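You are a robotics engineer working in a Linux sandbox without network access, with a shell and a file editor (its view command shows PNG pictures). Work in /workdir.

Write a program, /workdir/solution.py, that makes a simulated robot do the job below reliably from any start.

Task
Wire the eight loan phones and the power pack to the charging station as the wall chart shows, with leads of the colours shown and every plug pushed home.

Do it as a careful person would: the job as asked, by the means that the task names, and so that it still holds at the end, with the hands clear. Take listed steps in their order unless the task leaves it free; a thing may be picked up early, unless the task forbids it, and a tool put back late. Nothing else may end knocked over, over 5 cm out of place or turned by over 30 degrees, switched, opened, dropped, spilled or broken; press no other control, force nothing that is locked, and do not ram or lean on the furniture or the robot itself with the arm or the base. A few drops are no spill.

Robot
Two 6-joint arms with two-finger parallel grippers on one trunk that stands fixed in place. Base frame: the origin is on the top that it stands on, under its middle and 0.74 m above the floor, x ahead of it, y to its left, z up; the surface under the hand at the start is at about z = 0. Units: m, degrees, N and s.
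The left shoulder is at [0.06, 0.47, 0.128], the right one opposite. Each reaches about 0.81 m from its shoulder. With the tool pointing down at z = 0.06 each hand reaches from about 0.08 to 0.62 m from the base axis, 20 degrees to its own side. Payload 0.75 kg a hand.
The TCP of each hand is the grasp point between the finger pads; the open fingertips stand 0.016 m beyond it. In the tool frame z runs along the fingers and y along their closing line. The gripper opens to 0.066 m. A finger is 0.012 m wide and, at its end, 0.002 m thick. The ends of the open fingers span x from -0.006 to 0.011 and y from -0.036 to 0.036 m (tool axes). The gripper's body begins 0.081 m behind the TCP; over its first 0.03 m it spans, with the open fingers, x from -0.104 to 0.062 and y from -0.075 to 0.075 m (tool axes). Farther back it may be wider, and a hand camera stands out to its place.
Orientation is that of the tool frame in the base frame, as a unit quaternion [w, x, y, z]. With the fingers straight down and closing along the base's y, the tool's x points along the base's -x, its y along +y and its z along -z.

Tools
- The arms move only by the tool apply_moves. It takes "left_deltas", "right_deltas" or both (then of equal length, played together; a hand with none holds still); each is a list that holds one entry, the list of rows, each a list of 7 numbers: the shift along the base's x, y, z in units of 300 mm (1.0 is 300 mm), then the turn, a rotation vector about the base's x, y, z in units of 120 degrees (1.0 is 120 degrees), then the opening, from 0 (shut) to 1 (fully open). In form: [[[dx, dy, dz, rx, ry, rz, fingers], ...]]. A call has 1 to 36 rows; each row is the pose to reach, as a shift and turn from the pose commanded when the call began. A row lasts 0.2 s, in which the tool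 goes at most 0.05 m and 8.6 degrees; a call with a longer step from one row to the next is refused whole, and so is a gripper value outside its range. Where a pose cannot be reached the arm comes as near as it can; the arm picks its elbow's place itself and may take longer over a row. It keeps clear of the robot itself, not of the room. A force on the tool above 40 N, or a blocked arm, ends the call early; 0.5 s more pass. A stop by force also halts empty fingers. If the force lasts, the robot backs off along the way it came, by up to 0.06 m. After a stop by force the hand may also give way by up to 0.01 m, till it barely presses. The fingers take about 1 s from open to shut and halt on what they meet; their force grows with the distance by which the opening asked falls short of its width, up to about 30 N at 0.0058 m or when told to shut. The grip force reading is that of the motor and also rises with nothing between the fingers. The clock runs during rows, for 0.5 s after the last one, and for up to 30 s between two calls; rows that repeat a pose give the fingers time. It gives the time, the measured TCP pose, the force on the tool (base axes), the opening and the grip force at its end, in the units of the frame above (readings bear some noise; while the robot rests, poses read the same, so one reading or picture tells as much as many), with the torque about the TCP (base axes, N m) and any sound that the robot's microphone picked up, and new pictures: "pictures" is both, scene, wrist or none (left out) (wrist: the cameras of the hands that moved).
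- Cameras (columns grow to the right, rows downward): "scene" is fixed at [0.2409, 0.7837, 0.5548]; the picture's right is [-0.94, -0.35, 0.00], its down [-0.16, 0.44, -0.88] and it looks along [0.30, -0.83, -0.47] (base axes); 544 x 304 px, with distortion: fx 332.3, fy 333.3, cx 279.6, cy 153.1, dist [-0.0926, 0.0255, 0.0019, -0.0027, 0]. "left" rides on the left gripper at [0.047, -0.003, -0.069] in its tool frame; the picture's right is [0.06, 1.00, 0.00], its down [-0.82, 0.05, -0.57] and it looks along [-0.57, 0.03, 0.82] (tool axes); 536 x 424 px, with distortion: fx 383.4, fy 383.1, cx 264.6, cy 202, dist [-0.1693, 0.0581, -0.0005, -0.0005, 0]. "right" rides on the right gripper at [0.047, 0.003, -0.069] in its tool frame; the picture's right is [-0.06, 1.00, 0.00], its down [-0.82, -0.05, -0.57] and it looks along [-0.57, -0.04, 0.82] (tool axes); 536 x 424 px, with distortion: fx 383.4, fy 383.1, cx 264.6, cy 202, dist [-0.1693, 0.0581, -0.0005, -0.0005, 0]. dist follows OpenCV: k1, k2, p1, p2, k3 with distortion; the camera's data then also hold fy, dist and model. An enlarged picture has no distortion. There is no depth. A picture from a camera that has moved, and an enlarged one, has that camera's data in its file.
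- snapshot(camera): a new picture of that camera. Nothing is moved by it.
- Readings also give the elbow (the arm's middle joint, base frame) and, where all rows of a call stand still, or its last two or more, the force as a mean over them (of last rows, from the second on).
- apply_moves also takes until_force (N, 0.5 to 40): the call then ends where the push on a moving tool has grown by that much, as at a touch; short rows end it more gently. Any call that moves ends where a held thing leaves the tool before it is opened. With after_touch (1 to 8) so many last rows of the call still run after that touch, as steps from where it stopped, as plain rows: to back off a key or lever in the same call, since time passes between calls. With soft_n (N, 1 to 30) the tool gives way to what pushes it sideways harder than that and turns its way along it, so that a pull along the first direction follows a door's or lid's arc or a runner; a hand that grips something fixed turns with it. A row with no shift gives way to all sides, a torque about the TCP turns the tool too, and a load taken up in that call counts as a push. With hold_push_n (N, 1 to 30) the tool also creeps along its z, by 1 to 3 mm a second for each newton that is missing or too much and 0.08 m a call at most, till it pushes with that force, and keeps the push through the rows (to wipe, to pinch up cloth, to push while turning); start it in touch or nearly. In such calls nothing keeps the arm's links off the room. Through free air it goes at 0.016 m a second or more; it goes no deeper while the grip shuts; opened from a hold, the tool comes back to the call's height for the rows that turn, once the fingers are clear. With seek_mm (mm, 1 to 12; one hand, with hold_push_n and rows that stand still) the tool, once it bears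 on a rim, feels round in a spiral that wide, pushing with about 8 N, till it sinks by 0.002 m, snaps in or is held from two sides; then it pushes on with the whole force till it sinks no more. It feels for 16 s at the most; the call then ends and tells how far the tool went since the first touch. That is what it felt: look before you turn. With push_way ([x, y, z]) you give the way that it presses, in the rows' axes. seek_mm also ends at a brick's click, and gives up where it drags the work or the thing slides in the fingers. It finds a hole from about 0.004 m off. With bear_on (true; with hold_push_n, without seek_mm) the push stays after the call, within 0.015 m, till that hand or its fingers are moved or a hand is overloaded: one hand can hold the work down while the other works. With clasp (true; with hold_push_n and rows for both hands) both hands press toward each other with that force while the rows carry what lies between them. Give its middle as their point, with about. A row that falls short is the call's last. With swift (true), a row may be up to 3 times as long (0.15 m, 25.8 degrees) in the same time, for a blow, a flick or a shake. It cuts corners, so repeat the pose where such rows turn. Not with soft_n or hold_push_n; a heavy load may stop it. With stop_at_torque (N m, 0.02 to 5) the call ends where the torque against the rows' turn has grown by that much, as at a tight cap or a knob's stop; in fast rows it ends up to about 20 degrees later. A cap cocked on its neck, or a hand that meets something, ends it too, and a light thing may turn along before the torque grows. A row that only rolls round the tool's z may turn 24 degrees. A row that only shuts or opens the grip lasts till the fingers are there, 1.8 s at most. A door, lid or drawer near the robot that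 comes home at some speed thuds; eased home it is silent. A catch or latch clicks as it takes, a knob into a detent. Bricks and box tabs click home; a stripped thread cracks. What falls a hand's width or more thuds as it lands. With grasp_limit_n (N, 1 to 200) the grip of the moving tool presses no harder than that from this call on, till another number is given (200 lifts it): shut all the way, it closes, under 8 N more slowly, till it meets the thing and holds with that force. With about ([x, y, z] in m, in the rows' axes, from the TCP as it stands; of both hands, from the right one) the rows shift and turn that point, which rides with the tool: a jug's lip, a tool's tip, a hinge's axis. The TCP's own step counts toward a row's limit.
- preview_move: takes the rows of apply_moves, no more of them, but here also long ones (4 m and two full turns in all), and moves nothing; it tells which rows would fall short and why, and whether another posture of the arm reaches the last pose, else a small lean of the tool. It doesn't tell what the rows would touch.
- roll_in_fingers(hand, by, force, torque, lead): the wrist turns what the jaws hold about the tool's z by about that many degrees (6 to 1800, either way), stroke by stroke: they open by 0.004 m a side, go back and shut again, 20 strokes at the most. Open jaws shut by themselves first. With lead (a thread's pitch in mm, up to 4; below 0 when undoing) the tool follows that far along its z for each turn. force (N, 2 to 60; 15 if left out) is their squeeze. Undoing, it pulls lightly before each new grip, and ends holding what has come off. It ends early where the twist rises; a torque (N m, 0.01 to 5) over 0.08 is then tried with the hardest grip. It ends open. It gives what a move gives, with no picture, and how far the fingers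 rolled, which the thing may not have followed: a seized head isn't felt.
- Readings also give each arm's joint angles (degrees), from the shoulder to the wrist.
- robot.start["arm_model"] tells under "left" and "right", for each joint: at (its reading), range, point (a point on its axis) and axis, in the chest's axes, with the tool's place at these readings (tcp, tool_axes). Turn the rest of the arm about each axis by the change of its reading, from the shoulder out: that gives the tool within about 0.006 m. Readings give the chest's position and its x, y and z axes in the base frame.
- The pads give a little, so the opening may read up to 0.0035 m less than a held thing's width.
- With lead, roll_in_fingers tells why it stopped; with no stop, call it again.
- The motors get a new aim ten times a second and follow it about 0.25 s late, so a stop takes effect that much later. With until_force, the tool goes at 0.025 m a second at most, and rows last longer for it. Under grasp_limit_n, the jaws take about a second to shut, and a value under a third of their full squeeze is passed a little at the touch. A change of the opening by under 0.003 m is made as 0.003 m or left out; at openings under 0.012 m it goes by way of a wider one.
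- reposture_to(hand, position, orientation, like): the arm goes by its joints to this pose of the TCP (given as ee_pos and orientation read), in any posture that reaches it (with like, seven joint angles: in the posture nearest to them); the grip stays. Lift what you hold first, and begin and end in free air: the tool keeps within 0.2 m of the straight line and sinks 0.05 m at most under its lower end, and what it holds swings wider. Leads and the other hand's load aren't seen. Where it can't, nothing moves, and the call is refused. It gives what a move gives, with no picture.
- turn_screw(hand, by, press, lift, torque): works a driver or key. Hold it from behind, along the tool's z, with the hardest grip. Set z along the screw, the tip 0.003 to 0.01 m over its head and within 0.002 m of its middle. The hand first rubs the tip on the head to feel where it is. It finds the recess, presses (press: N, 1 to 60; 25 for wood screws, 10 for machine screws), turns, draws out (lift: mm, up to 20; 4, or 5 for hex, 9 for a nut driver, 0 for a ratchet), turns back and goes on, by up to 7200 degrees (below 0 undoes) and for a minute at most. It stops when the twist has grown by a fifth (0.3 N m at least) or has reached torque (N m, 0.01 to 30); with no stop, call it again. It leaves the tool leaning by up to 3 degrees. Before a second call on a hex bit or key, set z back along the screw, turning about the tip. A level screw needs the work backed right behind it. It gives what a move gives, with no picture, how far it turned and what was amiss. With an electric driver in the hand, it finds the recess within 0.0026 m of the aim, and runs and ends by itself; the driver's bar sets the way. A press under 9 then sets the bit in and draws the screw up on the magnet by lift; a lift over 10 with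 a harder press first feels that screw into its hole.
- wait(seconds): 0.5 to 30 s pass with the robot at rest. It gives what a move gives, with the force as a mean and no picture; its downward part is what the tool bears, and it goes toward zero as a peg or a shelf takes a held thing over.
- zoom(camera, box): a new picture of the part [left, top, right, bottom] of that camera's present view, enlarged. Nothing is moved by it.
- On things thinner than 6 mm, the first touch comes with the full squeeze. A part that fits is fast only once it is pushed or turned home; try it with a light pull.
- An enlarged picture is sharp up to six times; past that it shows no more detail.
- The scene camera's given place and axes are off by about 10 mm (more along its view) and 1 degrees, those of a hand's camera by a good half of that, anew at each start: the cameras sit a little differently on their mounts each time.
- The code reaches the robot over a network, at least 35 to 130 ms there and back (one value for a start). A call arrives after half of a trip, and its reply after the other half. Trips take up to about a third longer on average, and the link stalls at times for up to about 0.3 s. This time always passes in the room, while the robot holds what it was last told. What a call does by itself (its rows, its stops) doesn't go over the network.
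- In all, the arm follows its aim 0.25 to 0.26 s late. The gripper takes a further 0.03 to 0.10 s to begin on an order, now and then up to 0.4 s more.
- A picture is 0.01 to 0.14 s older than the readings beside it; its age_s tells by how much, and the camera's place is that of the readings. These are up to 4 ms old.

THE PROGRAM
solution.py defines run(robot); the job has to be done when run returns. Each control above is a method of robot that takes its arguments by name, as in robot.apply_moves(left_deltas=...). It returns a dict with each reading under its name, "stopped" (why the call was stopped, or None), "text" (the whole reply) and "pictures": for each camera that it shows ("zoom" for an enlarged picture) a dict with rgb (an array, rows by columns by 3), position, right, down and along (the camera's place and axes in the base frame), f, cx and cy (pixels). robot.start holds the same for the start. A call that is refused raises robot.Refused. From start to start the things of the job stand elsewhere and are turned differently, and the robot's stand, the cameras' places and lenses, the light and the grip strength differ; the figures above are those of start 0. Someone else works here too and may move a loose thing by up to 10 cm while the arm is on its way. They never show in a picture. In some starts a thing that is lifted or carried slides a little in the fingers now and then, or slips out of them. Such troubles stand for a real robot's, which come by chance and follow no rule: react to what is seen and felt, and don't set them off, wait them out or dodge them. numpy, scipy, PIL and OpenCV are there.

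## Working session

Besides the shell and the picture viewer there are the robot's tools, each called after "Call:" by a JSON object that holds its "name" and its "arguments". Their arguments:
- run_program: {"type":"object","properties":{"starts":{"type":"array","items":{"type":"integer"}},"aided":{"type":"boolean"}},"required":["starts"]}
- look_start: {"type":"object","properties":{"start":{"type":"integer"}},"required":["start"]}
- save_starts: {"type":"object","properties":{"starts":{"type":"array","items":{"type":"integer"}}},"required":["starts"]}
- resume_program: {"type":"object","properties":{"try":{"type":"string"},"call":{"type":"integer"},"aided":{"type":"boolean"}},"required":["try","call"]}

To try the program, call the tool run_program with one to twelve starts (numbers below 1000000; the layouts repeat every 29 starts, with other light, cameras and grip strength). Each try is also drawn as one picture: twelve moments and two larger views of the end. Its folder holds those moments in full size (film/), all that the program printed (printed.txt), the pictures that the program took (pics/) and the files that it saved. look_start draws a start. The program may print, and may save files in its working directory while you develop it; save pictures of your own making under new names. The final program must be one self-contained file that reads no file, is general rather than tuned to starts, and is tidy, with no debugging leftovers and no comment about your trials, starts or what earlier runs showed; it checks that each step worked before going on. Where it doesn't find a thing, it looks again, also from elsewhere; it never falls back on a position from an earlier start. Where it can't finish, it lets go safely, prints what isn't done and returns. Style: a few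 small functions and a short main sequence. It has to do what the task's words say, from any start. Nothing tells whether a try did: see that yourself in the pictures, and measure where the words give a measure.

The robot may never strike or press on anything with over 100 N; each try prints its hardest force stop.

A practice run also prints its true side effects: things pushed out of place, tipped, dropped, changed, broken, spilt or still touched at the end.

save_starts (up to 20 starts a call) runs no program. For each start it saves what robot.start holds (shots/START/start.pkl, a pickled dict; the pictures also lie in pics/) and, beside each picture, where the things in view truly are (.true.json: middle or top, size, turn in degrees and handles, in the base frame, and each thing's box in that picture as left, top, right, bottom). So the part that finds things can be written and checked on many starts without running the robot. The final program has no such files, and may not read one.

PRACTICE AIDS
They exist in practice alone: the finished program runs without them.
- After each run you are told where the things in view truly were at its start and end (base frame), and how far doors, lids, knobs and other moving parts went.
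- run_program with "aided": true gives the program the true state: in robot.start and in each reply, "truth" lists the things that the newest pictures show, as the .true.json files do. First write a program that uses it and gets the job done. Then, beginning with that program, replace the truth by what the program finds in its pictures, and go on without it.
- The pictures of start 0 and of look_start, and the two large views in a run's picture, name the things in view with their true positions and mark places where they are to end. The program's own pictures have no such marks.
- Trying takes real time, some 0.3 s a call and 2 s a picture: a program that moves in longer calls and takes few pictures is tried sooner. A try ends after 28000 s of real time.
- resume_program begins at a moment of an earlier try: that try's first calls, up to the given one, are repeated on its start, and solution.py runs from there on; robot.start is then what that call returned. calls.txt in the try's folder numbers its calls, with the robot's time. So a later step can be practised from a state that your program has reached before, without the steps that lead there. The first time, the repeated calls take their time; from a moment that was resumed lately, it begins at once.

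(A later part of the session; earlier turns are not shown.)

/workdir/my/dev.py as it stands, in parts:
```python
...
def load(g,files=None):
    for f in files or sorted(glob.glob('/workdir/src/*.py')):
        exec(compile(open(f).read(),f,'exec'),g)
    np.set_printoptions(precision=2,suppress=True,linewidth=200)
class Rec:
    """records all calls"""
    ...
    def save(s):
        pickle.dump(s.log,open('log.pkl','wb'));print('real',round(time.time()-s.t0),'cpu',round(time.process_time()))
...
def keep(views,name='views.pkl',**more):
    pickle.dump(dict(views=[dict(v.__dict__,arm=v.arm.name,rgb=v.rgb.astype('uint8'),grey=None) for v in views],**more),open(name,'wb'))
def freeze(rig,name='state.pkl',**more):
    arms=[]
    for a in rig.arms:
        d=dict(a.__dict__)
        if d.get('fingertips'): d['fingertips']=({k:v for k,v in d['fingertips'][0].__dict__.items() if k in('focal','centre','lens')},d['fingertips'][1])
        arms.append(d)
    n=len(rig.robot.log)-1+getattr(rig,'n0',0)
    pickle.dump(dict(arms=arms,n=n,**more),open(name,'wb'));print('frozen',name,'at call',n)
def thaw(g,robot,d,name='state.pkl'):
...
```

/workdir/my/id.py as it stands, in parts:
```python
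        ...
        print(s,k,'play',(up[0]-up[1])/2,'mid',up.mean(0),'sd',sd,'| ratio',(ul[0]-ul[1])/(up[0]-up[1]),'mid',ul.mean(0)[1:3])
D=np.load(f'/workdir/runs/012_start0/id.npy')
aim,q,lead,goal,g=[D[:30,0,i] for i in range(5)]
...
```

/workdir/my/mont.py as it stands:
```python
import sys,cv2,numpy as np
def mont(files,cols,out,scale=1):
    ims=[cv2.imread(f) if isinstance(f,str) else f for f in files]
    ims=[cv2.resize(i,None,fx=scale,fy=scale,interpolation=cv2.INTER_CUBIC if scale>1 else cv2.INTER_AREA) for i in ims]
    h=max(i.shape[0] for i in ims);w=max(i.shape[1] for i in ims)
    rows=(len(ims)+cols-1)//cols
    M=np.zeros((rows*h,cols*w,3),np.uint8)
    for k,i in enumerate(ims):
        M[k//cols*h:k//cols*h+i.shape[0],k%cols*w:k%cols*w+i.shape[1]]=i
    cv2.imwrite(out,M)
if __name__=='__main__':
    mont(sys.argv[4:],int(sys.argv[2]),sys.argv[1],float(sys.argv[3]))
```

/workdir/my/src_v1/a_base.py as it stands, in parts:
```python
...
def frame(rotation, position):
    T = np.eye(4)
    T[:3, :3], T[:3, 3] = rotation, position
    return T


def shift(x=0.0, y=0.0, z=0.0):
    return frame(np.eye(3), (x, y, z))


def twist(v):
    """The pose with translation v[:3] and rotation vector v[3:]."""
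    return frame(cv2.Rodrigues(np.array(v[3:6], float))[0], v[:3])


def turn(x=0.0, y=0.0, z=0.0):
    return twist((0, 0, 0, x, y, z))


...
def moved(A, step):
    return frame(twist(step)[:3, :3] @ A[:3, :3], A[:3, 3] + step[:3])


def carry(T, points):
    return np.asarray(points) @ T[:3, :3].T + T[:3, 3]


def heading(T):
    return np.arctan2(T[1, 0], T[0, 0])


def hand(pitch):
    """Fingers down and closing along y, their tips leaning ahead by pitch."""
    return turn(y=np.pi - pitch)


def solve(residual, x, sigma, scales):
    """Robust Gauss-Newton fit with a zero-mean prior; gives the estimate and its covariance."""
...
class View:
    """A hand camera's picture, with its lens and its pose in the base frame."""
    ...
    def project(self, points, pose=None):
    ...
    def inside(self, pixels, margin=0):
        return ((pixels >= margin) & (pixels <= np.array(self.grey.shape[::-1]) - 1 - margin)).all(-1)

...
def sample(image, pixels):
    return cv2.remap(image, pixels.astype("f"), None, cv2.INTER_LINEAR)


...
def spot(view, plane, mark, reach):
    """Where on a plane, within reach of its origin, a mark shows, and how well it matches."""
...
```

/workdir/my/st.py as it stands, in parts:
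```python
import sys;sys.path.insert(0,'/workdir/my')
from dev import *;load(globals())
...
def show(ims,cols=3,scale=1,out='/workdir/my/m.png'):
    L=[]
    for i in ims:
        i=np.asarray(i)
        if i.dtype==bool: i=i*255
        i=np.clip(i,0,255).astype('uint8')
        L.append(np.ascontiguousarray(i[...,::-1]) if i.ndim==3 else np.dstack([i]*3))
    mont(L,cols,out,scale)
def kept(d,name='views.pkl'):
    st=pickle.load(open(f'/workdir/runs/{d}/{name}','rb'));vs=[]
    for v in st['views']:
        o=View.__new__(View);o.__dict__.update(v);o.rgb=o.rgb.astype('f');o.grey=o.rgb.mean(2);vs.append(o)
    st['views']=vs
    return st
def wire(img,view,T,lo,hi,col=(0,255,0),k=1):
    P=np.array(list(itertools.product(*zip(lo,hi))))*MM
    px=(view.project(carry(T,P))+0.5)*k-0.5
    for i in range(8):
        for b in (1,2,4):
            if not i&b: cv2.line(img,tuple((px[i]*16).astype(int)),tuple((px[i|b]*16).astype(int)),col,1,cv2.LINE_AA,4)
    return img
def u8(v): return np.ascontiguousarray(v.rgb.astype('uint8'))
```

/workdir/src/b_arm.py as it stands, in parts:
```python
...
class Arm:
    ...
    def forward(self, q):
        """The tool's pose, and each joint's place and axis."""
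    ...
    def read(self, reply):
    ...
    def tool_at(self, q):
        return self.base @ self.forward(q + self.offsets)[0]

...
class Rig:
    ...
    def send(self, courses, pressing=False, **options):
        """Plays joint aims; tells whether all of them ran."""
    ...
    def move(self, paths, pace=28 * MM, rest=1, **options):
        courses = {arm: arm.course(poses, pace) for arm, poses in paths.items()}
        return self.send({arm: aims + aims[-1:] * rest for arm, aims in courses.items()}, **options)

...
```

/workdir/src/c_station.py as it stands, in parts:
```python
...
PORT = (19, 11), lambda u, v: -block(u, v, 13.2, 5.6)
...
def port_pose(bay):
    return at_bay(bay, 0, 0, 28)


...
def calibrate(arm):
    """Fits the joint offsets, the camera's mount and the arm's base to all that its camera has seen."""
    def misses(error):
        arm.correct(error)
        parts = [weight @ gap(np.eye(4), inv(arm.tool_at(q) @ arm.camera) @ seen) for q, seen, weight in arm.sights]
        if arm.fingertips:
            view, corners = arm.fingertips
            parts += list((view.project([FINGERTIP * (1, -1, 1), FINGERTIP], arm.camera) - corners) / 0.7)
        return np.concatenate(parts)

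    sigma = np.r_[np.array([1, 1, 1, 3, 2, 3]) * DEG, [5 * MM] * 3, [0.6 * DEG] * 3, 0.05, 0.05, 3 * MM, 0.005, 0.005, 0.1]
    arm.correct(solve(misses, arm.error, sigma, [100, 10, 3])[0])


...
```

```bash
cd /workdir; cat > my/id2.py <<'EOF'
import sys;sys.path.insert(0,'/workdir/my')
from st import *
class R: pass
rig,_=thaw(globals(),R(),'012_start0');a=rig.left
D=np.load(f'/workdir/runs/012_start0/id.npy')
aim,q,lead,goal,g=[D[:40,0,i] for i in range(5)]
U=np.repeat([MM,DEG],3)
for i in range(1,40):
    print('step',gap(a.tool_at(q[i-1]),a.tool_at(goal[i]))[:3]/MM,'miss',g[i]/U,'aim err',gap(a.tool_at(aim[i]),a.tool_at(q[i]+lead[i]*[1,1.15,1,1,1,1]))/U)
EOF
python3 my/id2.py; python3 - <<'EOF'
import pickle
l=pickle.load(open('/workdir/runs/012_start0/log.pkl','rb'))
for n,k,r in l[32:40]: print(r['time_s'],len(k['left_deltas'][0]),r['left_joint angles'],r['left_ee_pos'],r['left_orientation'])
print({k:v for k,v in l[29][2]['pictures']['left'].items() if k!='rgb'})
EOF
```

```text
step [-3.91  2.72  1.34] miss [-0.34  1.07 -2.96  0.33  0.39 -0.07] aim err [ 0.26  0.5  -0.4   0.1   0.11 -0.24]
step [-0.54  0.58  0.37] miss [-0.32  0.37 -1.31  0.3  -0.01 -0.16] aim err [ 0.12  0.1  -0.51  0.26 -0.14 -0.37]
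step [0.88 0.09 1.64] miss [-1.1   0.44 -1.44  0.2   0.11 -0.1 ] aim err [-0.77 -0.58  1.44 -0.21 -0.18  0.03]
step [-0.74 -0.17 -0.48] miss [ 0.15  0.68 -0.22  0.26 -0.15 -0.32] aim err [ 0.03  0.56 -1.25  0.35 -0.05 -0.44]
step [ 8.67 -6.51  2.87] miss [-0.43 -0.61 -1.17 -0.02  0.06 -0.38] aim err [-0.6  -0.3   1.18  0.01 -0.03 -0.17]
step [-0.78 -0.26  0.01] miss [-1.12  2.87 -2.1   0.6   0.3   0.01] aim err [ 0.41  0.58 -0.99  0.15 -0.07 -0.44]
step [-0.83  3.88  3.02] miss [-0.84  0.63 -2.7   0.51  0.46 -0.19] aim err [ 0.19 -0.72  2.56 -0.05 -0.07 -0.11]
step [-2.71 -1.89 -0.17] miss [-0.61  1.85 -1.15  0.46  0.04 -0.05] aim err [ 1.15  0.03  2.27  0.21 -0.37 -0.33]
step [-1.27  0.65  0.66] miss [-1.25  0.74 -2.65  0.24  0.32 -0.06] aim err [-0.1  -0.4   1.15 -0.33 -0.11  0.01]
step [10.15 -9.09  6.75] miss [-0.29 -0.04 -1.58  0.33  0.28 -0.19] aim err [-0.8   0.62 -1.37  0.34  0.4   0.11]
step [6.13 1.94 1.99] miss [-0.53  0.14 -1.41  0.17 -0.09 -0.15] aim err [-0.13 -1.22  1.48 -0.25 -0.38 -0.05]
step [-0.52 -1.65  0.17] miss [-0.64  0.04 -1.   -0.07  0.07  0.1 ] aim err [ 0.04 -0.26  1.48  0.05 -0.32 -0.44]
step [ 0.33 -3.68 -2.05] miss [-0.74  0.4  -1.84  0.23  0.05  0.02] aim err [-0.46 -0.42  0.33  0.13 -0.17 -0.23]
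step [-0.07 -0.95 -0.1 ] miss [ 0.06  0.78 -0.67  0.13 -0.05  0.05] aim err [ 0.27  0.96 -0.81  0.13 -0.27 -0.42]
step [-5.57  4.23  5.35] miss [-1.07 -0.21 -3.22  0.26  0.21 -0.22] aim err [ 0.12  0.31 -0.83  0.06 -0.07 -0.14]
step [0.59 0.89 0.32] miss [-1.22  0.39 -1.52  0.07  0.04 -0.09] aim err [ 0.02  0.47  1.64  0.36 -0.26 -0.16]
step [-2.45  2.2  -1.5 ] miss [ 0.13  0.33 -1.69  0.52  0.06 -0.28] aim err [ 0.7   0.52 -0.42  0.45 -0.09 -0.37]
step [ 0.88 -1.07  0.91] miss [-0.39  1.03 -1.18  0.1  -0.02  0.13] aim err [ 0.21  0.32  1.99  0.05 -0.46 -0.2 ]
step [-0.06 -3.75 -0.94] miss [-0.11  0.6  -1.12  0.1  -0.   -0.18] aim err [ 0.4  -0.15  1.5   0.04 -0.28 -0.52]
step [ 3.47 -0.24 10.48] miss [-0.64  0.48 -2.71  0.69  0.33 -0.25] aim err [-0.09 -0.98  2.1   0.15 -0.15 -0.21]
step [-3.32  0.6  -1.4 ] miss [ 0.27  0.88 -1.5   0.47  0.06 -0.29] aim err [ 0.62  1.16 -0.94  0.52 -0.04 -0.5 ]
step [ 0.23  0.76 -1.65] miss [-0.12  0.67 -1.81  0.26  0.2   0.  ] aim err [ 0.16  0.04 -0.36 -0.09  0.14  0.2 ]
step [ 0.76  3.67 -0.89] miss [-0.45 -0.48 -1.27  0.31  0.01 -0.4 ] aim err [-0.36 -0.65 -1.33  0.36 -0.04 -0.58]
step [-0.81  0.75  0.25] miss [-0.53  0.89 -1.98  0.16  0.11 -0.17] aim err [-0.35  0.92 -1.49  0.15  0.05 -0.3 ]
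step [ 7.24 -9.54  9.49] miss [-0.6   1.98 -1.25  0.57  0.28  0.24] aim err [-0.19 -0.17 -0.17  0.28 -0.14 -0.45]
step [-0.11 -0.45  0.78] miss [-0.62 -0.33 -0.27  0.04  0.14  0.11] aim err [ 0.11 -0.2   0.75  0.12 -0.11 -0.1 ]
step [ 0.57 -4.89 -3.58] miss [-0.17  0.84 -0.88 -0.03 -0.05 -0.21] aim err [-0.26  1.02 -0.72  0.02 -0.05 -0.33]
step [ 0.88  0.68 -0.64] miss [ 0.56 -1.07  0.49 -0.24 -0.14 -0.12] aim err [-0.34  0.53 -1.08  0.13 -0.04 -0.4 ]
step [-0.    1.34  1.41] miss [-0.94  0.48 -1.88  0.41  0.47 -0.08] aim err [ 0.11 -0.89  0.7   0.    0.2   0.13]
step [-1.39  2.71 10.2 ] miss [-1.07  0.39 -3.21  0.6   0.41 -0.12] aim err [ 0.29 -0.5   1.06  0.11 -0.08 -0.07]
step [-0.78  3.17 -6.75] miss [ 0.12  0.21 -1.57  0.36  0.02 -0.42] aim err [ 0.43  0.63 -1.32  0.17  0.08 -0.19]
step [-0.14  0.03 -1.42] miss [-0.6   0.67 -1.33  0.    0.14 -0.14] aim err [-0.35  1.06 -1.52  0.11  0.13 -0.3 ]
step [ 1.   -1.95  2.59] miss [-0.64  1.09 -1.45  0.37  0.21  0.  ] aim err [ 0.34  0.49  1.39  0.26 -0.22 -0.36]
step [-0.13  0.67  1.22] miss [-0.84  1.1  -1.82  0.42  0.47 -0.05] aim err [ 0.31 -0.12  1.86 -0.01  0.08  0.09]
step [ 3.36 -8.26  9.3 ] miss [-0.06  0.72 -2.55  0.54  0.14 -0.36] aim err [-0.05  1.13 -0.05  0.53  0.   -0.33]
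step [ 1.75 -0.11 -0.69] miss [-1.01 -0.76 -0.93 -0.12 -0.07 -0.09] aim err [-0.83  0.31 -0.65  0.11 -0.21 -0.38]
step [ 0.43 -0.57  2.56] miss [ 0.03  1.79 -1.8   0.24  0.14  0.06] aim err [-0.14  0.2  -0.02  0.07 -0.07 -0.06]
step [ 0.03  0.01 -0.71] miss [ 0.38  0.78 -0.62  0.32 -0.24 -0.25] aim err [ 0.69  0.09  0.97  0.19 -0.41 -0.46]
step [ 1.41 -3.1   2.  ] miss [-0.56  0.96 -1.3   0.23  0.26 -0.03] aim err [-0.21 -0.01  1.34 -0.15  0.03  0.16]
34.1 4 [47.2, 10.1, 0.0, 115.3, -25.3, 38.4, 65.1] [0.3832, 0.199, 0.0569] [0.209, -0.002, 0.978, -0.026]
35.3 3 [47.3, 10.1, 0.0, 115.5, -25.6, 38.4, 65.2] [0.3823, 0.2, 0.0559] [0.209, 0.0, 0.978, -0.024]
36.6 3 [47.3, 10.1, 0.0, 115.5, -25.5, 38.6, 64.9] [0.3821, 0.2005, 0.0561] [0.208, 0.001, 0.978, -0.022]
37.8 3 [47.4, 10.0, 0.0, 115.8, -25.9, 38.5, 65.0] [0.3815, 0.201, 0.0553] [0.21, 0.004, 0.978, -0.02]
39.6 6 [46.9, 11.2, 0.0, 113.8, -24.9, 38.2, 64.4] [0.3898, 0.1938, 0.0573] [0.211, -0.001, 0.977, -0.03]
40.9 3 [46.9, 11.2, 0.0, 114.2, -25.1, 38.5, 64.4] [0.3879, 0.1964, 0.0551] [0.208, 0.0, 0.978, -0.025]
42.3 4 [46.6, 10.7, 0.0, 114.7, -24.6, 38.9, 63.4] [0.3864, 0.2009, 0.0554] [0.204, 0.003, 0.979, -0.021]
43.7 4 [47.1, 10.6, 0.0, 115.0, -25.1, 39.2, 64.1] [0.3829, 0.2009, 0.0539] [0.204, 0.004, 0.979, -0.017]
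{'position': array([0.2143, 0.1856, 0.1096]), 'right': array([-0.1362,  0.9882, -0.0696]), 'down': array([0.5213, 0.1313, 0.8432]), 'along': array([ 0.8424,  0.0786, -0.533 ]), 'f': 383.4, 'cx': 264.6, 'cy': 202.0, 'fy': 383.1, 'dist': array([-0.1693,  0.0581, -0.0005, -0.0005,  0.    ]), 'model': 'radial', 'age_s': 0.029}
```

```bash
cd /workdir; cat > solution.py <<'EOF'
import sys;sys.path.insert(0,'/workdir/my')
from dev import *;load(globals())

def run(robot):
    robot=Rec(robot)
    try:
        rig,_=thaw(globals(),robot,'012_start0');a=rig.left
        rig.move({a:[port_pose(3)@shift(-.09,0,.03)@hand(25*DEG)]})
        f=open('out.txt','w');a0=a.aim
        def rep(n): print(n,'aim',(a.aim-a0)/DEG,'q',(a.q-a0)/DEG,'motor-aim',(a.q+a.lead-a.aim)/DEG,file=f)
        for i in range(8): rig.send({a:[a.aim]*3});rep('zero')
        for i in range(2): a.read(robot.wait(seconds=2));rep('wait')
        for i in range(14): rig.send({a:[a.aim+np.array([0,0,0,0,0.1,0])*DEG]*3});rep('j5  ')
        for i in range(14): rig.send({a:[a.aim+np.array([0,0.05,-0.1,0,0,0])*DEG]*3});rep('j23 ')
        f.close()
    except Exception: traceback.print_exc(file=sys.stdout)
    robot.save()
EOF
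```

```text
(no output)
```

Call:
{"name": "resume_program", "arguments": {"try": "012_start0", "call": 30}}

```text
start 0: the program ran to its end; ended at 80 s after 39 calls; force stops 0; side effects: none; picture: runs/013_start0/film.png
truly, at the start (base frame, m): white lead middle [0.19, 0.214, 0.002]; wide plug middle [0.28, 0.245, 0.004], turned -83.0 degrees; narrow plug middle [0.284, 0.206, 0.004], turned -83.0 degrees; red lead middle [0.275, 0.217, 0.006]; wide plug middle [0.367, 0.234, 0.004], turned -91.0 degrees; narrow plug middle [0.366, 0.194, 0.004], turned -91.0 degrees; white lead middle [0.256, 0.091, 0.002]; wide plug middle [0.333, 0.146, 0.004], turned -67.0 degrees; narrow plug middle [0.349, 0.11, 0.004], turned -67.0 degrees; red lead middle [0.26, 0.034, 0.002]; wide plug middle [0.35, 0.066, 0.004], turned -83.0 degrees; narrow plug middle [0.354, 0.026, 0.004], turned -83.0 degrees; red lead middle [0.247, -0.038, 0.002]; wide plug middle [0.339, -0.01, 0.004], turned -86.0 degrees; narrow plug middle [0.341, -0.05, 0.004], turned -86.0 degrees; white lead middle [0.291, -0.106, 0.002]
truly, at the end (base frame, m): white lead middle [0.19, 0.214, 0.002]; wide plug middle [0.28, 0.245, 0.004], turned -83.0 degrees; narrow plug middle [0.284, 0.206, 0.004], turned -83.0 degrees; red lead middle [0.275, 0.217, 0.006]; wide plug middle [0.367, 0.234, 0.004], turned -91.0 degrees; narrow plug middle [0.366, 0.194, 0.004], turned -91.0 degrees; white lead middle [0.256, 0.091, 0.002]; wide plug middle [0.333, 0.146, 0.004], turned -67.0 degrees; narrow plug middle [0.349, 0.11, 0.004], turned -67.0 degrees; red lead middle [0.26, 0.034, 0.002]; wide plug middle [0.35, 0.066, 0.004], turned -83.0 degrees; narrow plug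 middle [0.354, 0.026, 0.004], turned -83.0 degrees; red lead middle [0.247, -0.038, 0.002]; wide plug middle [0.339, -0.01, 0.004], turned -86.0 degrees; narrow plug middle [0.341, -0.05, 0.004], turned -86.0 degrees; white lead middle [0.291, -0.106, 0.002]
real 51 cpu 1
```

```bash
cd /workdir; cat runs/013_start0/out.txt
```

```text
zero aim [0. 0. 0. 0. 0. 0.] q [ 0.23 -0.77  0.54 -0.26 -0.11  0.27] motor-aim [ 0.16 -0.24  0.02 -0.06  0.2   0.47]
zero aim [0. 0. 0. 0. 0. 0.] q [ 0.22 -0.76  0.5  -0.26 -0.12  0.26] motor-aim [ 0.14 -0.24  0.07 -0.19  0.16  0.36]
zero aim [0. 0. 0. 0. 0. 0.] q [ 0.19 -0.72  0.42 -0.19 -0.08  0.16] motor-aim [ 0.12 -0.24  0.02 -0.01  0.23  0.28]
zero aim [0. 0. 0. 0. 0. 0.] q [ 0.21 -0.71  0.35 -0.19 -0.03  0.16] motor-aim [ 0.14 -0.28 -0.05 -0.08  0.32  0.29]
zero aim [0. 0. 0. 0. 0. 0.] q [ 0.19 -0.69  0.3  -0.17 -0.01  0.14] motor-aim [ 0.1  -0.25 -0.09 -0.05  0.27  0.25]
zero aim [0. 0. 0. 0. 0. 0.] q [ 0.19 -0.68  0.28 -0.18 -0.01  0.14] motor-aim [ 0.11 -0.24 -0.06 -0.11  0.24  0.13]
zero aim [0. 0. 0. 0. 0. 0.] q [ 0.17 -0.65  0.23 -0.18  0.    0.13] motor-aim [ 0.1  -0.23 -0.07 -0.08  0.23  0.18]
zero aim [0. 0. 0. 0. 0. 0.] q [ 0.13 -0.61  0.19 -0.16  0.01  0.16] motor-aim [ 0.07 -0.23 -0.06 -0.05  0.24  0.27]
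wait aim [0. 0. 0. 0. 0. 0.] q [ 0.13 -0.58  0.14 -0.16  0.05  0.16] motor-aim [ 0.09 -0.17 -0.06 -0.07  0.26  0.22]
wait aim [0. 0. 0. 0. 0. 0.] q [ 0.12 -0.55  0.1  -0.16  0.07  0.15] motor-aim [ 0.09 -0.15 -0.04 -0.17  0.25  0.1 ]
j5   aim [0.  0.  0.  0.  0.1 0. ] q [ 0.1  -0.54  0.11 -0.17  0.06  0.15] motor-aim [ 0.05 -0.22 -0.03 -0.09  0.13  0.18]
j5   aim [0.  0.  0.  0.  0.2 0. ] q [ 0.1  -0.53  0.09 -0.17  0.07  0.15] motor-aim [ 0.09 -0.16 -0.01 -0.06  0.03  0.24]
j5   aim [0.  0.  0.  0.  0.3 0. ] q [ 0.09 -0.51  0.09 -0.17  0.06  0.15] motor-aim [ 0.02 -0.13  0.08 -0.09 -0.16  0.19]
j5   aim [0.  0.  0.  0.  0.4 0. ] q [ 0.09 -0.51  0.12 -0.17  0.06  0.15] motor-aim [ 0.02 -0.24  0.32 -0.17 -0.42  0.19]
j5   aim [0.  0.  0.  0.  0.5 0. ] q [ 0.1  -0.51  0.18 -0.19  0.07  0.16] motor-aim [-0.01 -0.25  0.41 -0.15 -0.47  0.19]
j5   aim [0.  0.  0.  0.  0.6 0. ] q [ 0.07 -0.5   0.19 -0.35  0.06  0.26] motor-aim [ 0.14 -0.28  0.31 -0.46 -0.31  0.13]
j5   aim [0.  0.  0.  0.  0.7 0. ] q [ 0.07 -0.51  0.2   0.04  0.67 -0.24] motor-aim [ 0.03 -0.12 -0.18  0.19  0.28 -0.11]
j5   aim [0.  0.  0.  0.  0.8 0. ] q [ 0.06 -0.49  0.15  0.04  0.69 -0.25] motor-aim [ 0.07 -0.09 -0.21  0.19  0.17 -0.11]
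j5   aim [0.  0.  0.  0.  0.9 0. ] q [ 0.06 -0.47  0.11  0.04  0.7  -0.25] motor-aim [ 0.01 -0.06 -0.18  0.16  0.08 -0.14]
j5   aim [0. 0. 0. 0. 1. 0.] q [ 0.02 -0.42  0.06  0.02  0.73 -0.26] motor-aim [-0.05 -0.04  0.    0.03 -0.24 -0.29]
j5   aim [0.  0.  0.  0.  1.1 0. ] q [ 0.02 -0.42  0.08  0.02  0.73 -0.26] motor-aim [-0.02 -0.05  0.08  0.03 -0.38 -0.23]
j5   aim [0.  0.  0.  0.  1.2 0. ] q [ 0.02 -0.4   0.07 -0.18  0.76 -0.05] motor-aim [ 0.14 -0.07 -0.   -0.35 -0.14 -0.17]
j5   aim [0.  0.  0.  0.  1.3 0. ] q [ 0.01 -0.4   0.08 -0.18  0.76 -0.05] motor-aim [ 0.03 -0.14  0.22 -0.44 -0.42 -0.27]
j5   aim [0.  0.  0.  0.  1.4 0. ] q [ 0.03 -0.41  0.11 -0.17  0.76 -0.04] motor-aim [ 0.04 -0.16  0.24 -0.34 -0.52 -0.21]
j23  aim [ 0.    0.05 -0.1   0.    1.4   0.  ] q [ 0.04 -0.38  0.12 -0.21  0.78 -0.08] motor-aim [ 0.06 -0.24  0.27 -0.35 -0.32 -0.24]
j23  aim [ 0.   0.1 -0.2  0.   1.4  0. ] q [ 0.03 -0.37  0.12 -0.22  0.78 -0.08] motor-aim [ 0.09 -0.26  0.23 -0.35 -0.37 -0.21]
j23  aim [ 0.    0.15 -0.3   0.    1.4   0.  ] q [ 0.05 -0.36  0.11 -0.27  0.79 -0.06] motor-aim [ 0.15 -0.24  0.12 -0.35 -0.28 -0.1 ]
j23  aim [ 0.   0.2 -0.4  0.   1.4  0. ] q [ 0.05 -0.34  0.06 -0.27  0.84 -0.06] motor-aim [ 0.13 -0.23  0.22 -0.35 -0.26 -0.16]
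j23  aim [ 0.    0.25 -0.5   0.    1.4   0.  ] q [ 0.05 -0.33  0.04 -0.24  0.99 -0.08] motor-aim [ 0.16 -0.31  0.24 -0.19 -0.11 -0.09]
j23  aim [ 0.   0.3 -0.6  0.   1.4  0. ] q [ 0.05 -0.32 -0.01 -0.24  1.04 -0.09] motor-aim [ 0.06 -0.31  0.14 -0.19 -0.06 -0.  ]
j23  aim [ 0.    0.35 -0.7   0.    1.4   0.  ] q [ 0.02 -0.32 -0.26 -0.19  1.14 -0.31] motor-aim [-0.04 -0.22 -0.08 -0.06  0.04 -0.16]
j23  aim [ 0.   0.4 -0.8  0.   1.4  0. ] q [ 0.   -0.31 -0.31 -0.2   1.13 -0.26] motor-aim [-0.01 -0.29 -0.   -0.13  0.01 -0.26]
j23  aim [ 0.    0.45 -0.9   0.    1.4   0.  ] q [ 0.   -0.29 -0.4  -0.18  1.27 -0.29] motor-aim [ 0.09 -0.3  -0.02 -0.01  0.18 -0.18]
j23  aim [ 0.   0.5 -1.   0.   1.4  0. ] q [ 0.04 -0.22 -0.62 -0.16  1.34 -0.24] motor-aim [ 0.07 -0.19 -0.13 -0.01  0.24 -0.14]
j23  aim [ 0.    0.55 -1.1   0.    1.4   0.  ] q [ 0.04 -0.19 -0.69 -0.16  1.35 -0.24] motor-aim [ 0.14 -0.23 -0.09 -0.07  0.23 -0.16]
j23  aim [ 0.   0.6 -1.2  0.   1.4  0. ] q [ 0.04 -0.14 -0.77 -0.13  1.38 -0.31] motor-aim [ 0.06 -0.16 -0.03  0.01  0.22 -0.18]
j23  aim [ 0.    0.65 -1.3   0.    1.4   0.  ] q [ 0.03 -0.04 -1.05 -0.38  1.56 -0.05] motor-aim [ 0.09 -0.05  0.05 -0.54 -0.16 -0.15]
j23  aim [ 0.   0.7 -1.4  0.   1.4  0. ] q [ 0.04 -0.03 -1.07 -0.37  1.55 -0.05] motor-aim [ 0.12 -0.05  0.28 -0.49 -0.05 -0.09]
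```

```bash
cd /workdir; cat > my/id3.py <<'EOF'
import sys;sys.path.insert(0,'/workdir/my')
from st import *
class R: pass
X=[]
for s in (0,21,22,7):
    rig,_=thaw(globals(),R(),f'012_start{s}');D=np.load(f'/workdir/runs/012_start{s}/id.npy')
    for k,a in enumerate(rig.arms):
      for part in (slice(0,50),slice(50,100)):
        aim,q,lead,goal,g=[D[part,k,i] for i in range(5)]
        d=(aim-q)[1:]/DEG;dq=np.diff(q,axis=0)/DEG;L=lead[1:]/DEG;want=(goal[1:]-q[:-1])/DEG
        up=np.array([[np.median(d[want[:,j]*sg>.2,j]) for j in range(6)] for sg in(1,-1)])
        ul=np.array([[np.median(L[want[:,j]*sg>.2,j]) for j in range(6)] for sg in(1,-1)])
        T,P,A=a.forward(q[0]);G=np.array([np.cross(A,p-P)[:,2]*(np.arange(6)<n) for p,n in((P[2],2),(P[4],3),(T[:3,3],6))]).T@[.74,3.17,1.91]
        print(s,k,G[1:3],(up[0]-up[1])/2,(ul[0]-ul[1])/2,ul.mean(0));X.append(np.r_[G[1],(up[0]-up[1])/2,(ul[0]-ul[1])/2,ul.mean(0)])
X=np.array(X);print(np.nanmean(X,0),np.polyfit(X[:,0],X[:,2],1),np.polyfit(X[:,0],X[:,14],1))
EOF
python3 my/id3.py 2>/dev/null
```

```text
0 0 [-2.04 -1.37] [0.14 1.   0.48 0.04 0.17 0.1 ] [ 0.11  0.86  0.44  0.12  0.3  -0.09] [ 0.02 -0.23 -0.04 -0.02 -0.02 -0.03]
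0 0 [-2.63 -1.49] [0.17 1.2  0.43 0.16 0.19 0.11] [ 0.09  0.97  0.42  0.09  0.26 -0.01] [ 0.01 -0.28 -0.04  0.04 -0.05  0.04]
0 1 [-2.44 -1.51] [ 0.12  1.03  0.4  -0.    0.14  0.16] [ 0.15  0.88  0.44  0.13  0.32 -0.04] [-0.01 -0.22 -0.05  0.01 -0.   -0.01]
0 1 [-2.17 -1.47] [0.14 1.   0.43 0.12 0.11 0.25] [ 0.16  0.92  0.46  0.1   0.32 -0.01] [-0.02 -0.24 -0.05  0.   -0.01  0.04]
21 0 [-2.22 -1.39] [0.13 1.05 0.42 0.07 0.21 0.12] [ 0.13  0.93  0.43  0.16  0.22 -0.08] [ 0.   -0.21 -0.04 -0.05 -0.    0.04]
21 0 [-2.89 -1.54] [ 0.11  1.29  0.38 -0.04  0.11  0.1 ] [ 0.1   1.07  0.41  0.1   0.21 -0.06] [ 0.02 -0.33 -0.06  0.05  0.01 -0.  ]
21 1 [-2.28 -1.52] [0.14 1.03 0.54 0.06 0.33 0.02] [ 0.12  0.83  0.45  0.11  0.3  -0.05] [ 0.01 -0.25 -0.08 -0.03 -0.01 -0.01]
21 1 [-2.07 -1.49] [0.11 0.98 0.45 0.02 0.14 0.08] [ 0.12  0.87  0.46  0.09  0.28 -0.05] [ 0.01 -0.23 -0.04  0.   -0.01 -0.  ]
22 0 [-1.55 -1.21] [0.11 0.81 0.46 0.12 0.15 0.08] [ 0.11  0.72  0.49  0.12  0.28 -0.04] [-0.01 -0.16 -0.04 -0.03  0.01 -0.05]
22 0 [-2.3  -1.34] [0.08 1.08 0.49 0.1  0.16 0.13] [ 0.09  0.94  0.46  0.15  0.27 -0.01] [-0.03 -0.2  -0.03  0.02 -0.    0.02]
22 1 [-1.84 -1.4 ] [0.17 0.86 0.43 0.13 0.14 0.13] [ 0.16  0.69  0.47  0.15  0.31 -0.03] [ 0.   -0.19 -0.05  0.02  0.    0.03]
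22 1 [-1.5  -1.39] [0.21 0.76 0.46 0.04 0.22 0.15] [ 0.14  0.76  0.39  0.11  0.31 -0.03] [-0.02 -0.17  0.01 -0.01  0.   -0.02]
7 0 [-1.43 -1.24] [0.16 0.8  0.44 0.07 0.16 0.02] [ 0.15  0.74  0.43  0.1   0.27 -0.07] [ 0.   -0.13 -0.03 -0.04 -0.   -0.03]
7 0 [-2.08 -1.32] [0.16 1.03 0.44 0.1  0.23 0.11] [ 0.1   0.9   0.46  0.09  0.27 -0.03] [-0.02 -0.19 -0.05 -0.    0.01 -0.01]
7 1 [-2.33 -1.46] [ 0.19  1.01  0.36 -0.02  0.09  0.07] [ 0.15  0.87  0.45  0.04  0.23 -0.02] [-0.01 -0.26 -0.05  0.05  0.01 -0.04]
7 1 [-2.01 -1.41] [0.15 1.02 0.5  0.21 0.17 0.1 ] [ 0.16  0.86  0.44  0.1   0.24 -0.04] [-0.   -0.22 -0.05  0.   -0.    0.02]
[-2.11  0.14  1.    0.44  0.07  0.17  0.11  0.13  0.86  0.44  0.11  0.27 -0.04 -0.   -0.22 -0.04  0.   -0.   -0.  ] [-0.34  0.28] [0.11 0.01]
```

```bash
cd /workdir; cat > src/b_arm.py <<'EOF'


# ---------------------------------------------------------------- arms

OPEN = 66 * MM
FINGERTIP = np.array([8.6 * MM, OPEN / 2, 15.3 * MM])   # an open finger's corner on the camera's side
STIFFNESS = np.array([150.0, 130.0, 250.0, 40.0, 65.0, 40.0])   # of the joints, N m per radian


class Trouble(Exception):
    """A step did not work."""


class Arm:
    """Kinematics, calibration and state of one arm; q are the joint angles as the motors read them."""

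    def __init__(self, name, start):
        model, joints = start["arm_model"][name], [0, 1, 3, 4, 5, 6]
        chest = frame(np.transpose(start["chest axes"]), start["chest position"])
        self.name, self.side = name, 1 if name == "left" else -1
        self.zero = np.radians(model["at"])[joints]
        self.limits = np.radians(model["range"])[joints]
        self.points = carry(chest, np.array(model["point"])[joints])
        self.axes = [chest[:3, :3] @ axis / norm(axis) for axis in np.array(model["axis"])[joints]]
        self.tip = chest @ frame(Rotation.from_matrix(np.transpose(model["tool_axes"])).as_matrix(), model["tcp"])
        self.read(start)
        self.aim = self.q + self.strain
        picture = start["pictures"][name]
        axes = Rotation.from_matrix(np.c_[picture["right"], picture["down"], picture["along"]]).as_matrix()
        self.mount = inv(self.forward(self.q)[0]) @ frame(axes, picture["position"])
        self.stand, self.sights, self.fingertips, self.opening = np.eye(4), [], None, OPEN
        self.correct(np.zeros(18))

    def correct(self, error):
        self.error, self.offsets = error, error[:6]
        self.camera, self.base = self.mount @ twist(error[6:12]), self.stand @ twist(error[12:])

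    def forward(self, q):
        """The tool's pose, and each joint's place and axis, in the robot's frame."""
        T, points, axes = np.eye(4), [], []
        for point, axis, angle in zip(self.points, self.axes, q - self.zero):
            points.append(T[:3, :3] @ point + T[:3, 3])
            axes.append(T[:3, :3] @ axis)
            R = cv2.Rodrigues(axis * angle)[0]
            T = T @ frame(R, point - R @ point)
        return T @ self.tip, np.array(points), np.array(axes)

    def jacobian(self, q):
        T, points, axes = self.forward(q)
        return T, np.vstack([np.cross(axes, T[:3, 3] - points).T, axes.T])

    def inverse(self, pose, q):
        """The readings, near q, at which the tool truly has this pose; None where it is out of reach."""
        pose = inv(self.base) @ pose
        for _ in range(25):
            T, J = self.jacobian(q + self.offsets)
            miss = gap(T, pose)
            if abs(miss).max() < 1e-5:
                return q if ((q > self.limits[:, 0] + 3 * DEG) & (q < self.limits[:, 1] - 3 * DEG)).all() else None
            step = np.linalg.solve(J.T @ J + 1e-6 * np.eye(6), J.T @ miss)
            q = q + step * min(1, 0.4 / abs(step).max())
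        return None

    def sag(self, q):
        """How far the joints give under the part of the arm's weight that the motors do not make up for."""
        T, points, axes = self.forward(q)
        loads = (points[2], 2, 0.67), (points[4], 3, 2.87), (T[:3, 3], 6, 1.73)   # place, joints before it, newtons
        return sum(-load * np.cross(axes, place - points)[:, 2] * (np.arange(6) < n) for place, n, load in loads) / STIFFNESS

    def play(self, q):
        """How far friction lets each joint trail its aim."""
        return np.array([0.14, 0.28, 0.44, 0.11, 0.22, 0.08]) * DEG + [0, 0.85, 0, 0, 0, 0] * abs(self.sag(q))

    def read(self, reply):
        get = lambda key: np.array(reply[f"{self.name}_{key}"], float)
        q = np.radians(np.delete(get("joint angles"), 2))
        T, J = self.jacobian(q)
        told = frame(Rotation.from_quat(np.roll(get("orientation"), -1)).as_matrix(), get("ee_pos"))
        weight = np.array([10, 10, 10, 1, 1, 1]) ** 2   # the position is told more finely than the angles
        self.q = q + np.linalg.solve(J.T * weight @ J + np.eye(6), J.T * weight @ gap(T, told))
        self.width, self.force = float(get("width")), get("ft_force")
        _, points, axes = self.forward(self.q)
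        torque = np.r_[np.cross(axes[:3], points[4] - points[:3]) @ self.force, axes[3:] @ get("moment")]
        self.strain = 0.3 * self.sag(self.q) - torque / STIFFNESS

    def tool_at(self, q):
        return self.base @ self.forward(q + self.offsets)[0]

    @property
    def tool(self):
        return self.tool_at(self.q)

    def course(self, poses, pace):
        """Joint angles, one set a row, that lead the tool through the poses."""
        course, q, here = [], self.q, self.tool
        for pose in poses:
            way = gap(here, pose)
            rows = int(max(norm(way[:3]) / pace, norm(way[3:]) / (5.5 * DEG))) + 1
            for row in range(1, rows + 1):
                q = self.inverse(moved(here, way * row / rows), q)
                if q is None:
                    raise Trouble(f"out of the {self.name} arm's reach")
                course.append(q)
            here = pose
        return course

    def ahead(self, course):
        """Aims that run ahead of a course by as much as the joints will trail."""
        return [q + self.play(q) * np.clip((q - last) / (0.03 * DEG), -1, 1) for last, q in zip([self.q] + course, course)]

    def rows(self, aims):
        start, *poses = [self.forward(aim - self.sag(aim))[0] for aim in [self.aim] + aims]
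        scale = np.repeat([0.3, 120 * DEG], 3)
        return [[[*map(float, gap(start, pose) / scale), float(self.opening / OPEN)] for pose in poses]]


class Rig:
    """Both arms and their cameras."""

    def __init__(self, robot):
        self.robot = robot
        self.arms = self.left, self.right = Arm("left", robot.start), Arm("right", robot.start)

    def send(self, aims, **options):
        """Plays each arm's list of joint aims; tells whether all of them ran."""
        length = max(map(len, aims.values()))
        for first in range(0, length, 36):
            part = {arm: (rows + rows[-1:] * length)[first:min(first + 36, length)] for arm, rows in aims.items()}
            reply = self.robot.apply_moves(**{f"{arm.name}_deltas": arm.rows(rows) for arm, rows in part.items()}, **options)
            cut = bool(reply["stopped"]) or "out of reach" in reply["text"]
            for arm in self.arms:
                arm.read(reply)
                arm.aim = arm.q + arm.strain if cut else part.get(arm, [arm.aim])[-1]
            self.reply = reply
            if cut:
                return False
        return True

    def move(self, paths, pace=26 * MM):
        """Leads the tools through their poses and leaves the joints unstrained, so that they do not creep."""
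        courses = {arm: arm.course(poses, pace) for arm, poses in paths.items()}
        aims = {arm: arm.ahead(course) for arm, course in courses.items()}
        return self.send({arm: aims[arm] + aims[arm][-1:] + course[-1:] for arm, course in courses.items()})

    def settle(self, arm, pose, tolerance, tries=4):
        """Brings the tool to a nearby pose in free air, learning from each miss."""
        for _ in range(tries):
            if (abs(gap(arm.tool, pose)[:3]) < tolerance).all():
                return
            if self.move({arm: [pose]}, 8 * MM):
                arm.aim = (arm.aim + arm.q) / 2

    def grip(self, arm, opening, **options):
        arm.opening = opening
        self.send({arm: [arm.aim]}, **options)

    def look(self, arm, box=None):
        if box is None:
            reply = self.robot.snapshot(camera=arm.name)
        else:
            reply = self.robot.zoom(camera=arm.name, box=[int(side) for side in box])
        arm.read(reply)
        return View(arm, reply["pictures"][arm.name if box is None else "zoom"])
EOF
sed -i 's/0.05, 0.05, 3 \* MM, 0.005, 0.005, 0.1\]/0.2, 0.2, 3 * MM, 0.004, 0.004, 0.3]/' src/c_station.py
cat > src/d_plugs.py <<'EOF'


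# ---------------------------------------------------------------- plugs
# A plug's frame: origin on its axis where the metal pin leaves the body, x along the pin.

class Kind:
    def __init__(self, name, body, pin, radius=1.3):
        self.name, self.body, self.pin = name, np.array(body) * MM, np.array(pin) * MM
        signs = np.array(list(itertools.product((-1, 1), repeat=3)))
        ways = np.array([way / norm(way) for way in itertools.product((0, 1, 2), repeat=3) if max(way) == 2])
        corners = signs[:, None] * (self.body / 2 + radius * MM * (ways - 1))
        self.middle = np.array([-self.body[0] / 2, 0, 0])
        self.solid = corners.reshape(-1, 3) + self.middle


WIDE = Kind("wide", (25, 16, 8.5), (9, 12, 4.5))
NARROW = Kind("narrow", (23, 12.4, 7), (6.6, 8.3, 2.5))


def tone(rgb, colour):
    """An image in which leads of this colour are lighter than all around them."""
    r, g, b = np.moveaxis(rgb, -1, 0)
    return {"red": r - g, "white": np.minimum(g, b), "black": -r}[colour]


def outline(view, pose, solid, count=72):
    """Points of a convex solid that lie along its outline in a view, and the outline's normals there."""
    pixels = view.project(carry(pose, solid))
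    hull = cv2.convexHull(pixels.astype("f"), returnPoints=False).ravel()
    hull = np.r_[hull, hull[0]]
    sides = np.diff(pixels[hull], axis=0)
    run = np.r_[0, norm(sides, axis=1).cumsum()]
    at = (np.arange(count) + 0.5) * run[-1] / count
    sides = sides[np.searchsorted(run, at) - 1]
    return np.array([np.interp(at, run, c) for c in solid[hull].T]).T, sides[:, ::-1] * (1, -1) / norm(sides, axis=1)[:, None]


def fit_outline(view, colour, kind, prior, sigma, reaches):
    """Moves a plug's pose till its body's outline lies on the edges in a view; also gives the share that does."""
    image, x = tone(view.rgb, colour), np.zeros(6)
    unit = view.focal[0] * MM / norm(prior[:3, 3] - view.pose[:3, 3])   # pixels to the millimetre
    for reach in reaches:
        points, normals = outline(view, prior @ twist(x), kind.solid)
        pixels = view.project(carry(prior @ twist(x), points))
        steps = np.arange(-reach, reach, 0.04)
        profiles = sample(image, pixels[:, None] + unit * steps[:, None] * normals[:, None])
        fall = -ndimage.gaussian_filter1d(profiles, 5, axis=1, order=1) / 0.04
        found, sharp = steps[fall.argmax(1)], (fall.max(1) > 15) & view.inside(pixels, reach * unit)
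        miss = lambda x: (((view.project(carry(prior @ twist(x), points)) - pixels) * normals).sum(1) / unit - found) * sharp / 0.15
        x = solve(miss, x, sigma, reach * np.array([3, 1.5, 1]))[0]
    return prior @ twist(x), (sharp & (abs(miss(x)) < 2.5)).mean()
EOF
cat > solution.py <<'EOF'
import sys;sys.path.insert(0,'/workdir/my')
from dev import *;load(globals())

def hold(kind,pitch):
    return shift(-kind.body[0]+3*MM,0,-kind.body[2]/2+0.7*MM)@hand(pitch)@shift(*-FINGERTIP*(1,0,1))
def closeup(rig,a,view,point,half=115):
    u,v=view.project(point);return rig.look(a,(u-half,v-half*.79,u+half,v+half*.79))

def run(robot):
    robot=Rec(robot);views=[];poses=[]
    try:
        rig,_=thaw(globals(),robot,'012_start0');a=rig.left;U=np.repeat([MM,DEG],3)
        plug=a.base@shift(0.367,0.234,0)@turn(z=-1*DEG)@shift(0.012);plug=shift(*plug[:2,3],.00425)@turn(z=heading(plug))
        G=hold(WIDE,25*DEG);a.opening=.04
        rig.move({a:[plug@shift(-.02,0,.05)@G,plug@shift(-.02,0,.022)@G]});v=rig.look(a)
        p2,q=fit_outline(v,'red',WIDE,plug,[.01,.01,.002,1e-4,1e-4,.1],[7,5,3,1.5,.8]);print('fit',gap(plug,p2)/U,q);views.append(v);poses.append(p2);plug=p2
        a.opening=.028
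        rig.move({a:[plug@shift(z=.012)@G]});rig.settle(a,plug@G,.6*MM);print('at',gap(plug@G,a.tool)/U,len(robot.log))
        rig.grip(a,0);print('shut',gap(plug@G,a.tool)/U);held=inv(a.tool)@plug
        goal=port_pose(3)
        rig.move({a:[shift(z=.025)@a.tool,goal@shift(-.02)@inv(held)]},pace=.015)
        z=closeup(rig,a,v,carry(v.tool@held,(-.005,0,0)))
        p2,q=fit_outline(z,'red',WIDE,z.tool@held,[.002,.002,.002,.01,.02,.02],[2,1,.6]);print('hand',gap(z.tool@held,p2)/U,q);views.append(z);poses.append(p2)
        held=inv(z.tool)@p2
        rig.settle(a,goal@shift(-.012)@inv(held),.5*MM)
        z=closeup(rig,a,v,carry(v.tool@held,(-.005,0,0)));views.append(z);poses.append(z.tool@held)
        p,sc=spot(z,goal@UPRIGHT,PORT,.003);print('port',(p-goal[:3,3])/MM,sc)
        keep(views,poses=poses);freeze(rig,held=held,port=p)
    except Exception: traceback.print_exc(file=sys.stdout)
    robot.save()
EOF
cat >> my/st.py <<'EOF'
def draw(im,v,pose,kind,col=(0,255,0)):
    P,N=outline(v,pose,kind.solid)
    for p in v.project(carry(pose,P)): cv2.circle(im,tuple((p*16).astype(int)),16,col,-1,cv2.LINE_AA,4)
    l,w,h=kind.pin/MM
    return wire(im,v,pose,(0,-w/2,-h/2),(l,w/2,h/2),col)
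EOF
```

```text
(no output)
```

Call:
{"name": "resume_program", "arguments": {"try": "012_start0", "call": 30}}

```text
start 0: the program ran to its end; ended at 32 s after 2 calls; force stops 0; side effects: none; picture: runs/014_start0/film.png
truly, at the start (base frame, m): white lead middle [0.19, 0.214, 0.002]; wide plug middle [0.28, 0.245, 0.004], turned -83.0 degrees; narrow plug middle [0.284, 0.206, 0.004], turned -83.0 degrees; red lead middle [0.275, 0.217, 0.006]; wide plug middle [0.367, 0.234, 0.004], turned -91.0 degrees; narrow plug middle [0.366, 0.194, 0.004], turned -91.0 degrees; white lead middle [0.256, 0.091, 0.002]; wide plug middle [0.333, 0.146, 0.004], turned -67.0 degrees; narrow plug middle [0.349, 0.11, 0.004], turned -67.0 degrees; red lead middle [0.26, 0.034, 0.002]; wide plug middle [0.35, 0.066, 0.004], turned -83.0 degrees; narrow plug middle [0.354, 0.026, 0.004], turned -83.0 degrees; red lead middle [0.247, -0.038, 0.002]; wide plug middle [0.339, -0.01, 0.004], turned -86.0 degrees; narrow plug middle [0.341, -0.05, 0.004], turned -86.0 degrees; white lead middle [0.291, -0.106, 0.002]
truly, at the end (base frame, m): white lead middle [0.19, 0.214, 0.002]; wide plug middle [0.28, 0.245, 0.004], turned -83.0 degrees; narrow plug middle [0.284, 0.206, 0.004], turned -83.0 degrees; red lead middle [0.275, 0.217, 0.006]; wide plug middle [0.367, 0.234, 0.004], turned -91.0 degrees; narrow plug middle [0.366, 0.194, 0.004], turned -91.0 degrees; white lead middle [0.256, 0.091, 0.002]; wide plug middle [0.333, 0.146, 0.004], turned -67.0 degrees; red lead middle [0.26, 0.034, 0.002]; red lead middle [0.247, -0.038, 0.002]; narrow plug middle [0.341, -0.05, 0.004], turned -86.0 degrees; white lead middle [0.291, -0.106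, 0.002]; wide plug middle [0.384, -0.086, 0.004], turned -90.0 degrees; narrow plug middle [0.384, -0.126, 0.004], turned -90.0 degrees; white lead middle [0.249, -0.199, 0.002]; wide plug middle [0.336, -0.161, 0.004], turned -78.0 degrees
Traceback (most recent call last):
  File "solution.py", line 15, in run
    rig.move({a:[plug@shift(-.02,0,.05)@G,plug@shift(-.02,0,.022)@G]});v=rig.look(a)
                                                                         ~~~~~~~~^^^
  File "/workdir/src/b_arm.py", line 162, in look
    arm.read(reply)
    ~~~~~~~~^^^^^^^
  File "/workdir/src/b_arm.py", line 76, in read
    q = np.radians(np.delete(get("joint angles"), 2))
                             ~~~^^^^^^^^^^^^^^^^
  File "/workdir/src/b_arm.py", line 75, in <lambda>
    get = lambda key: np.array(reply[f"{self.name}_{key}"], float)
                               ~~~~~^^^^^^^^^^^^^^^^^^^^^^
KeyError: 'left_joint angles'
real 3 cpu 1
```

```bash
cd /workdir; python3 - <<'EOF'
import sys;sys.path.insert(0,'/workdir/my')
from st import *
st=kept('014_start0')
show([wire(draw(u8(v),v,p,WIDE),v,port_pose(3),(0,-6.6,-2.8),(0,6.6,2.8),(255,255,0)) for v,p in zip(st['views'],st['poses'])])
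EOF
```

```text
Traceback (most recent call last):
  File "<stdin>", line 3, in <module>
  File "/workdir/my/st.py", line 21, in kept
    st=pickle.load(open(f'/workdir/runs/{d}/{name}','rb'));vs=[]
                   ~~~~^^^^^^^^^^^^^^^^^^^^^^^^^^^^^^^^^^
FileNotFoundError: [Errno 2] No such file or directory: '/workdir/runs/014_start0/views.pkl'
```

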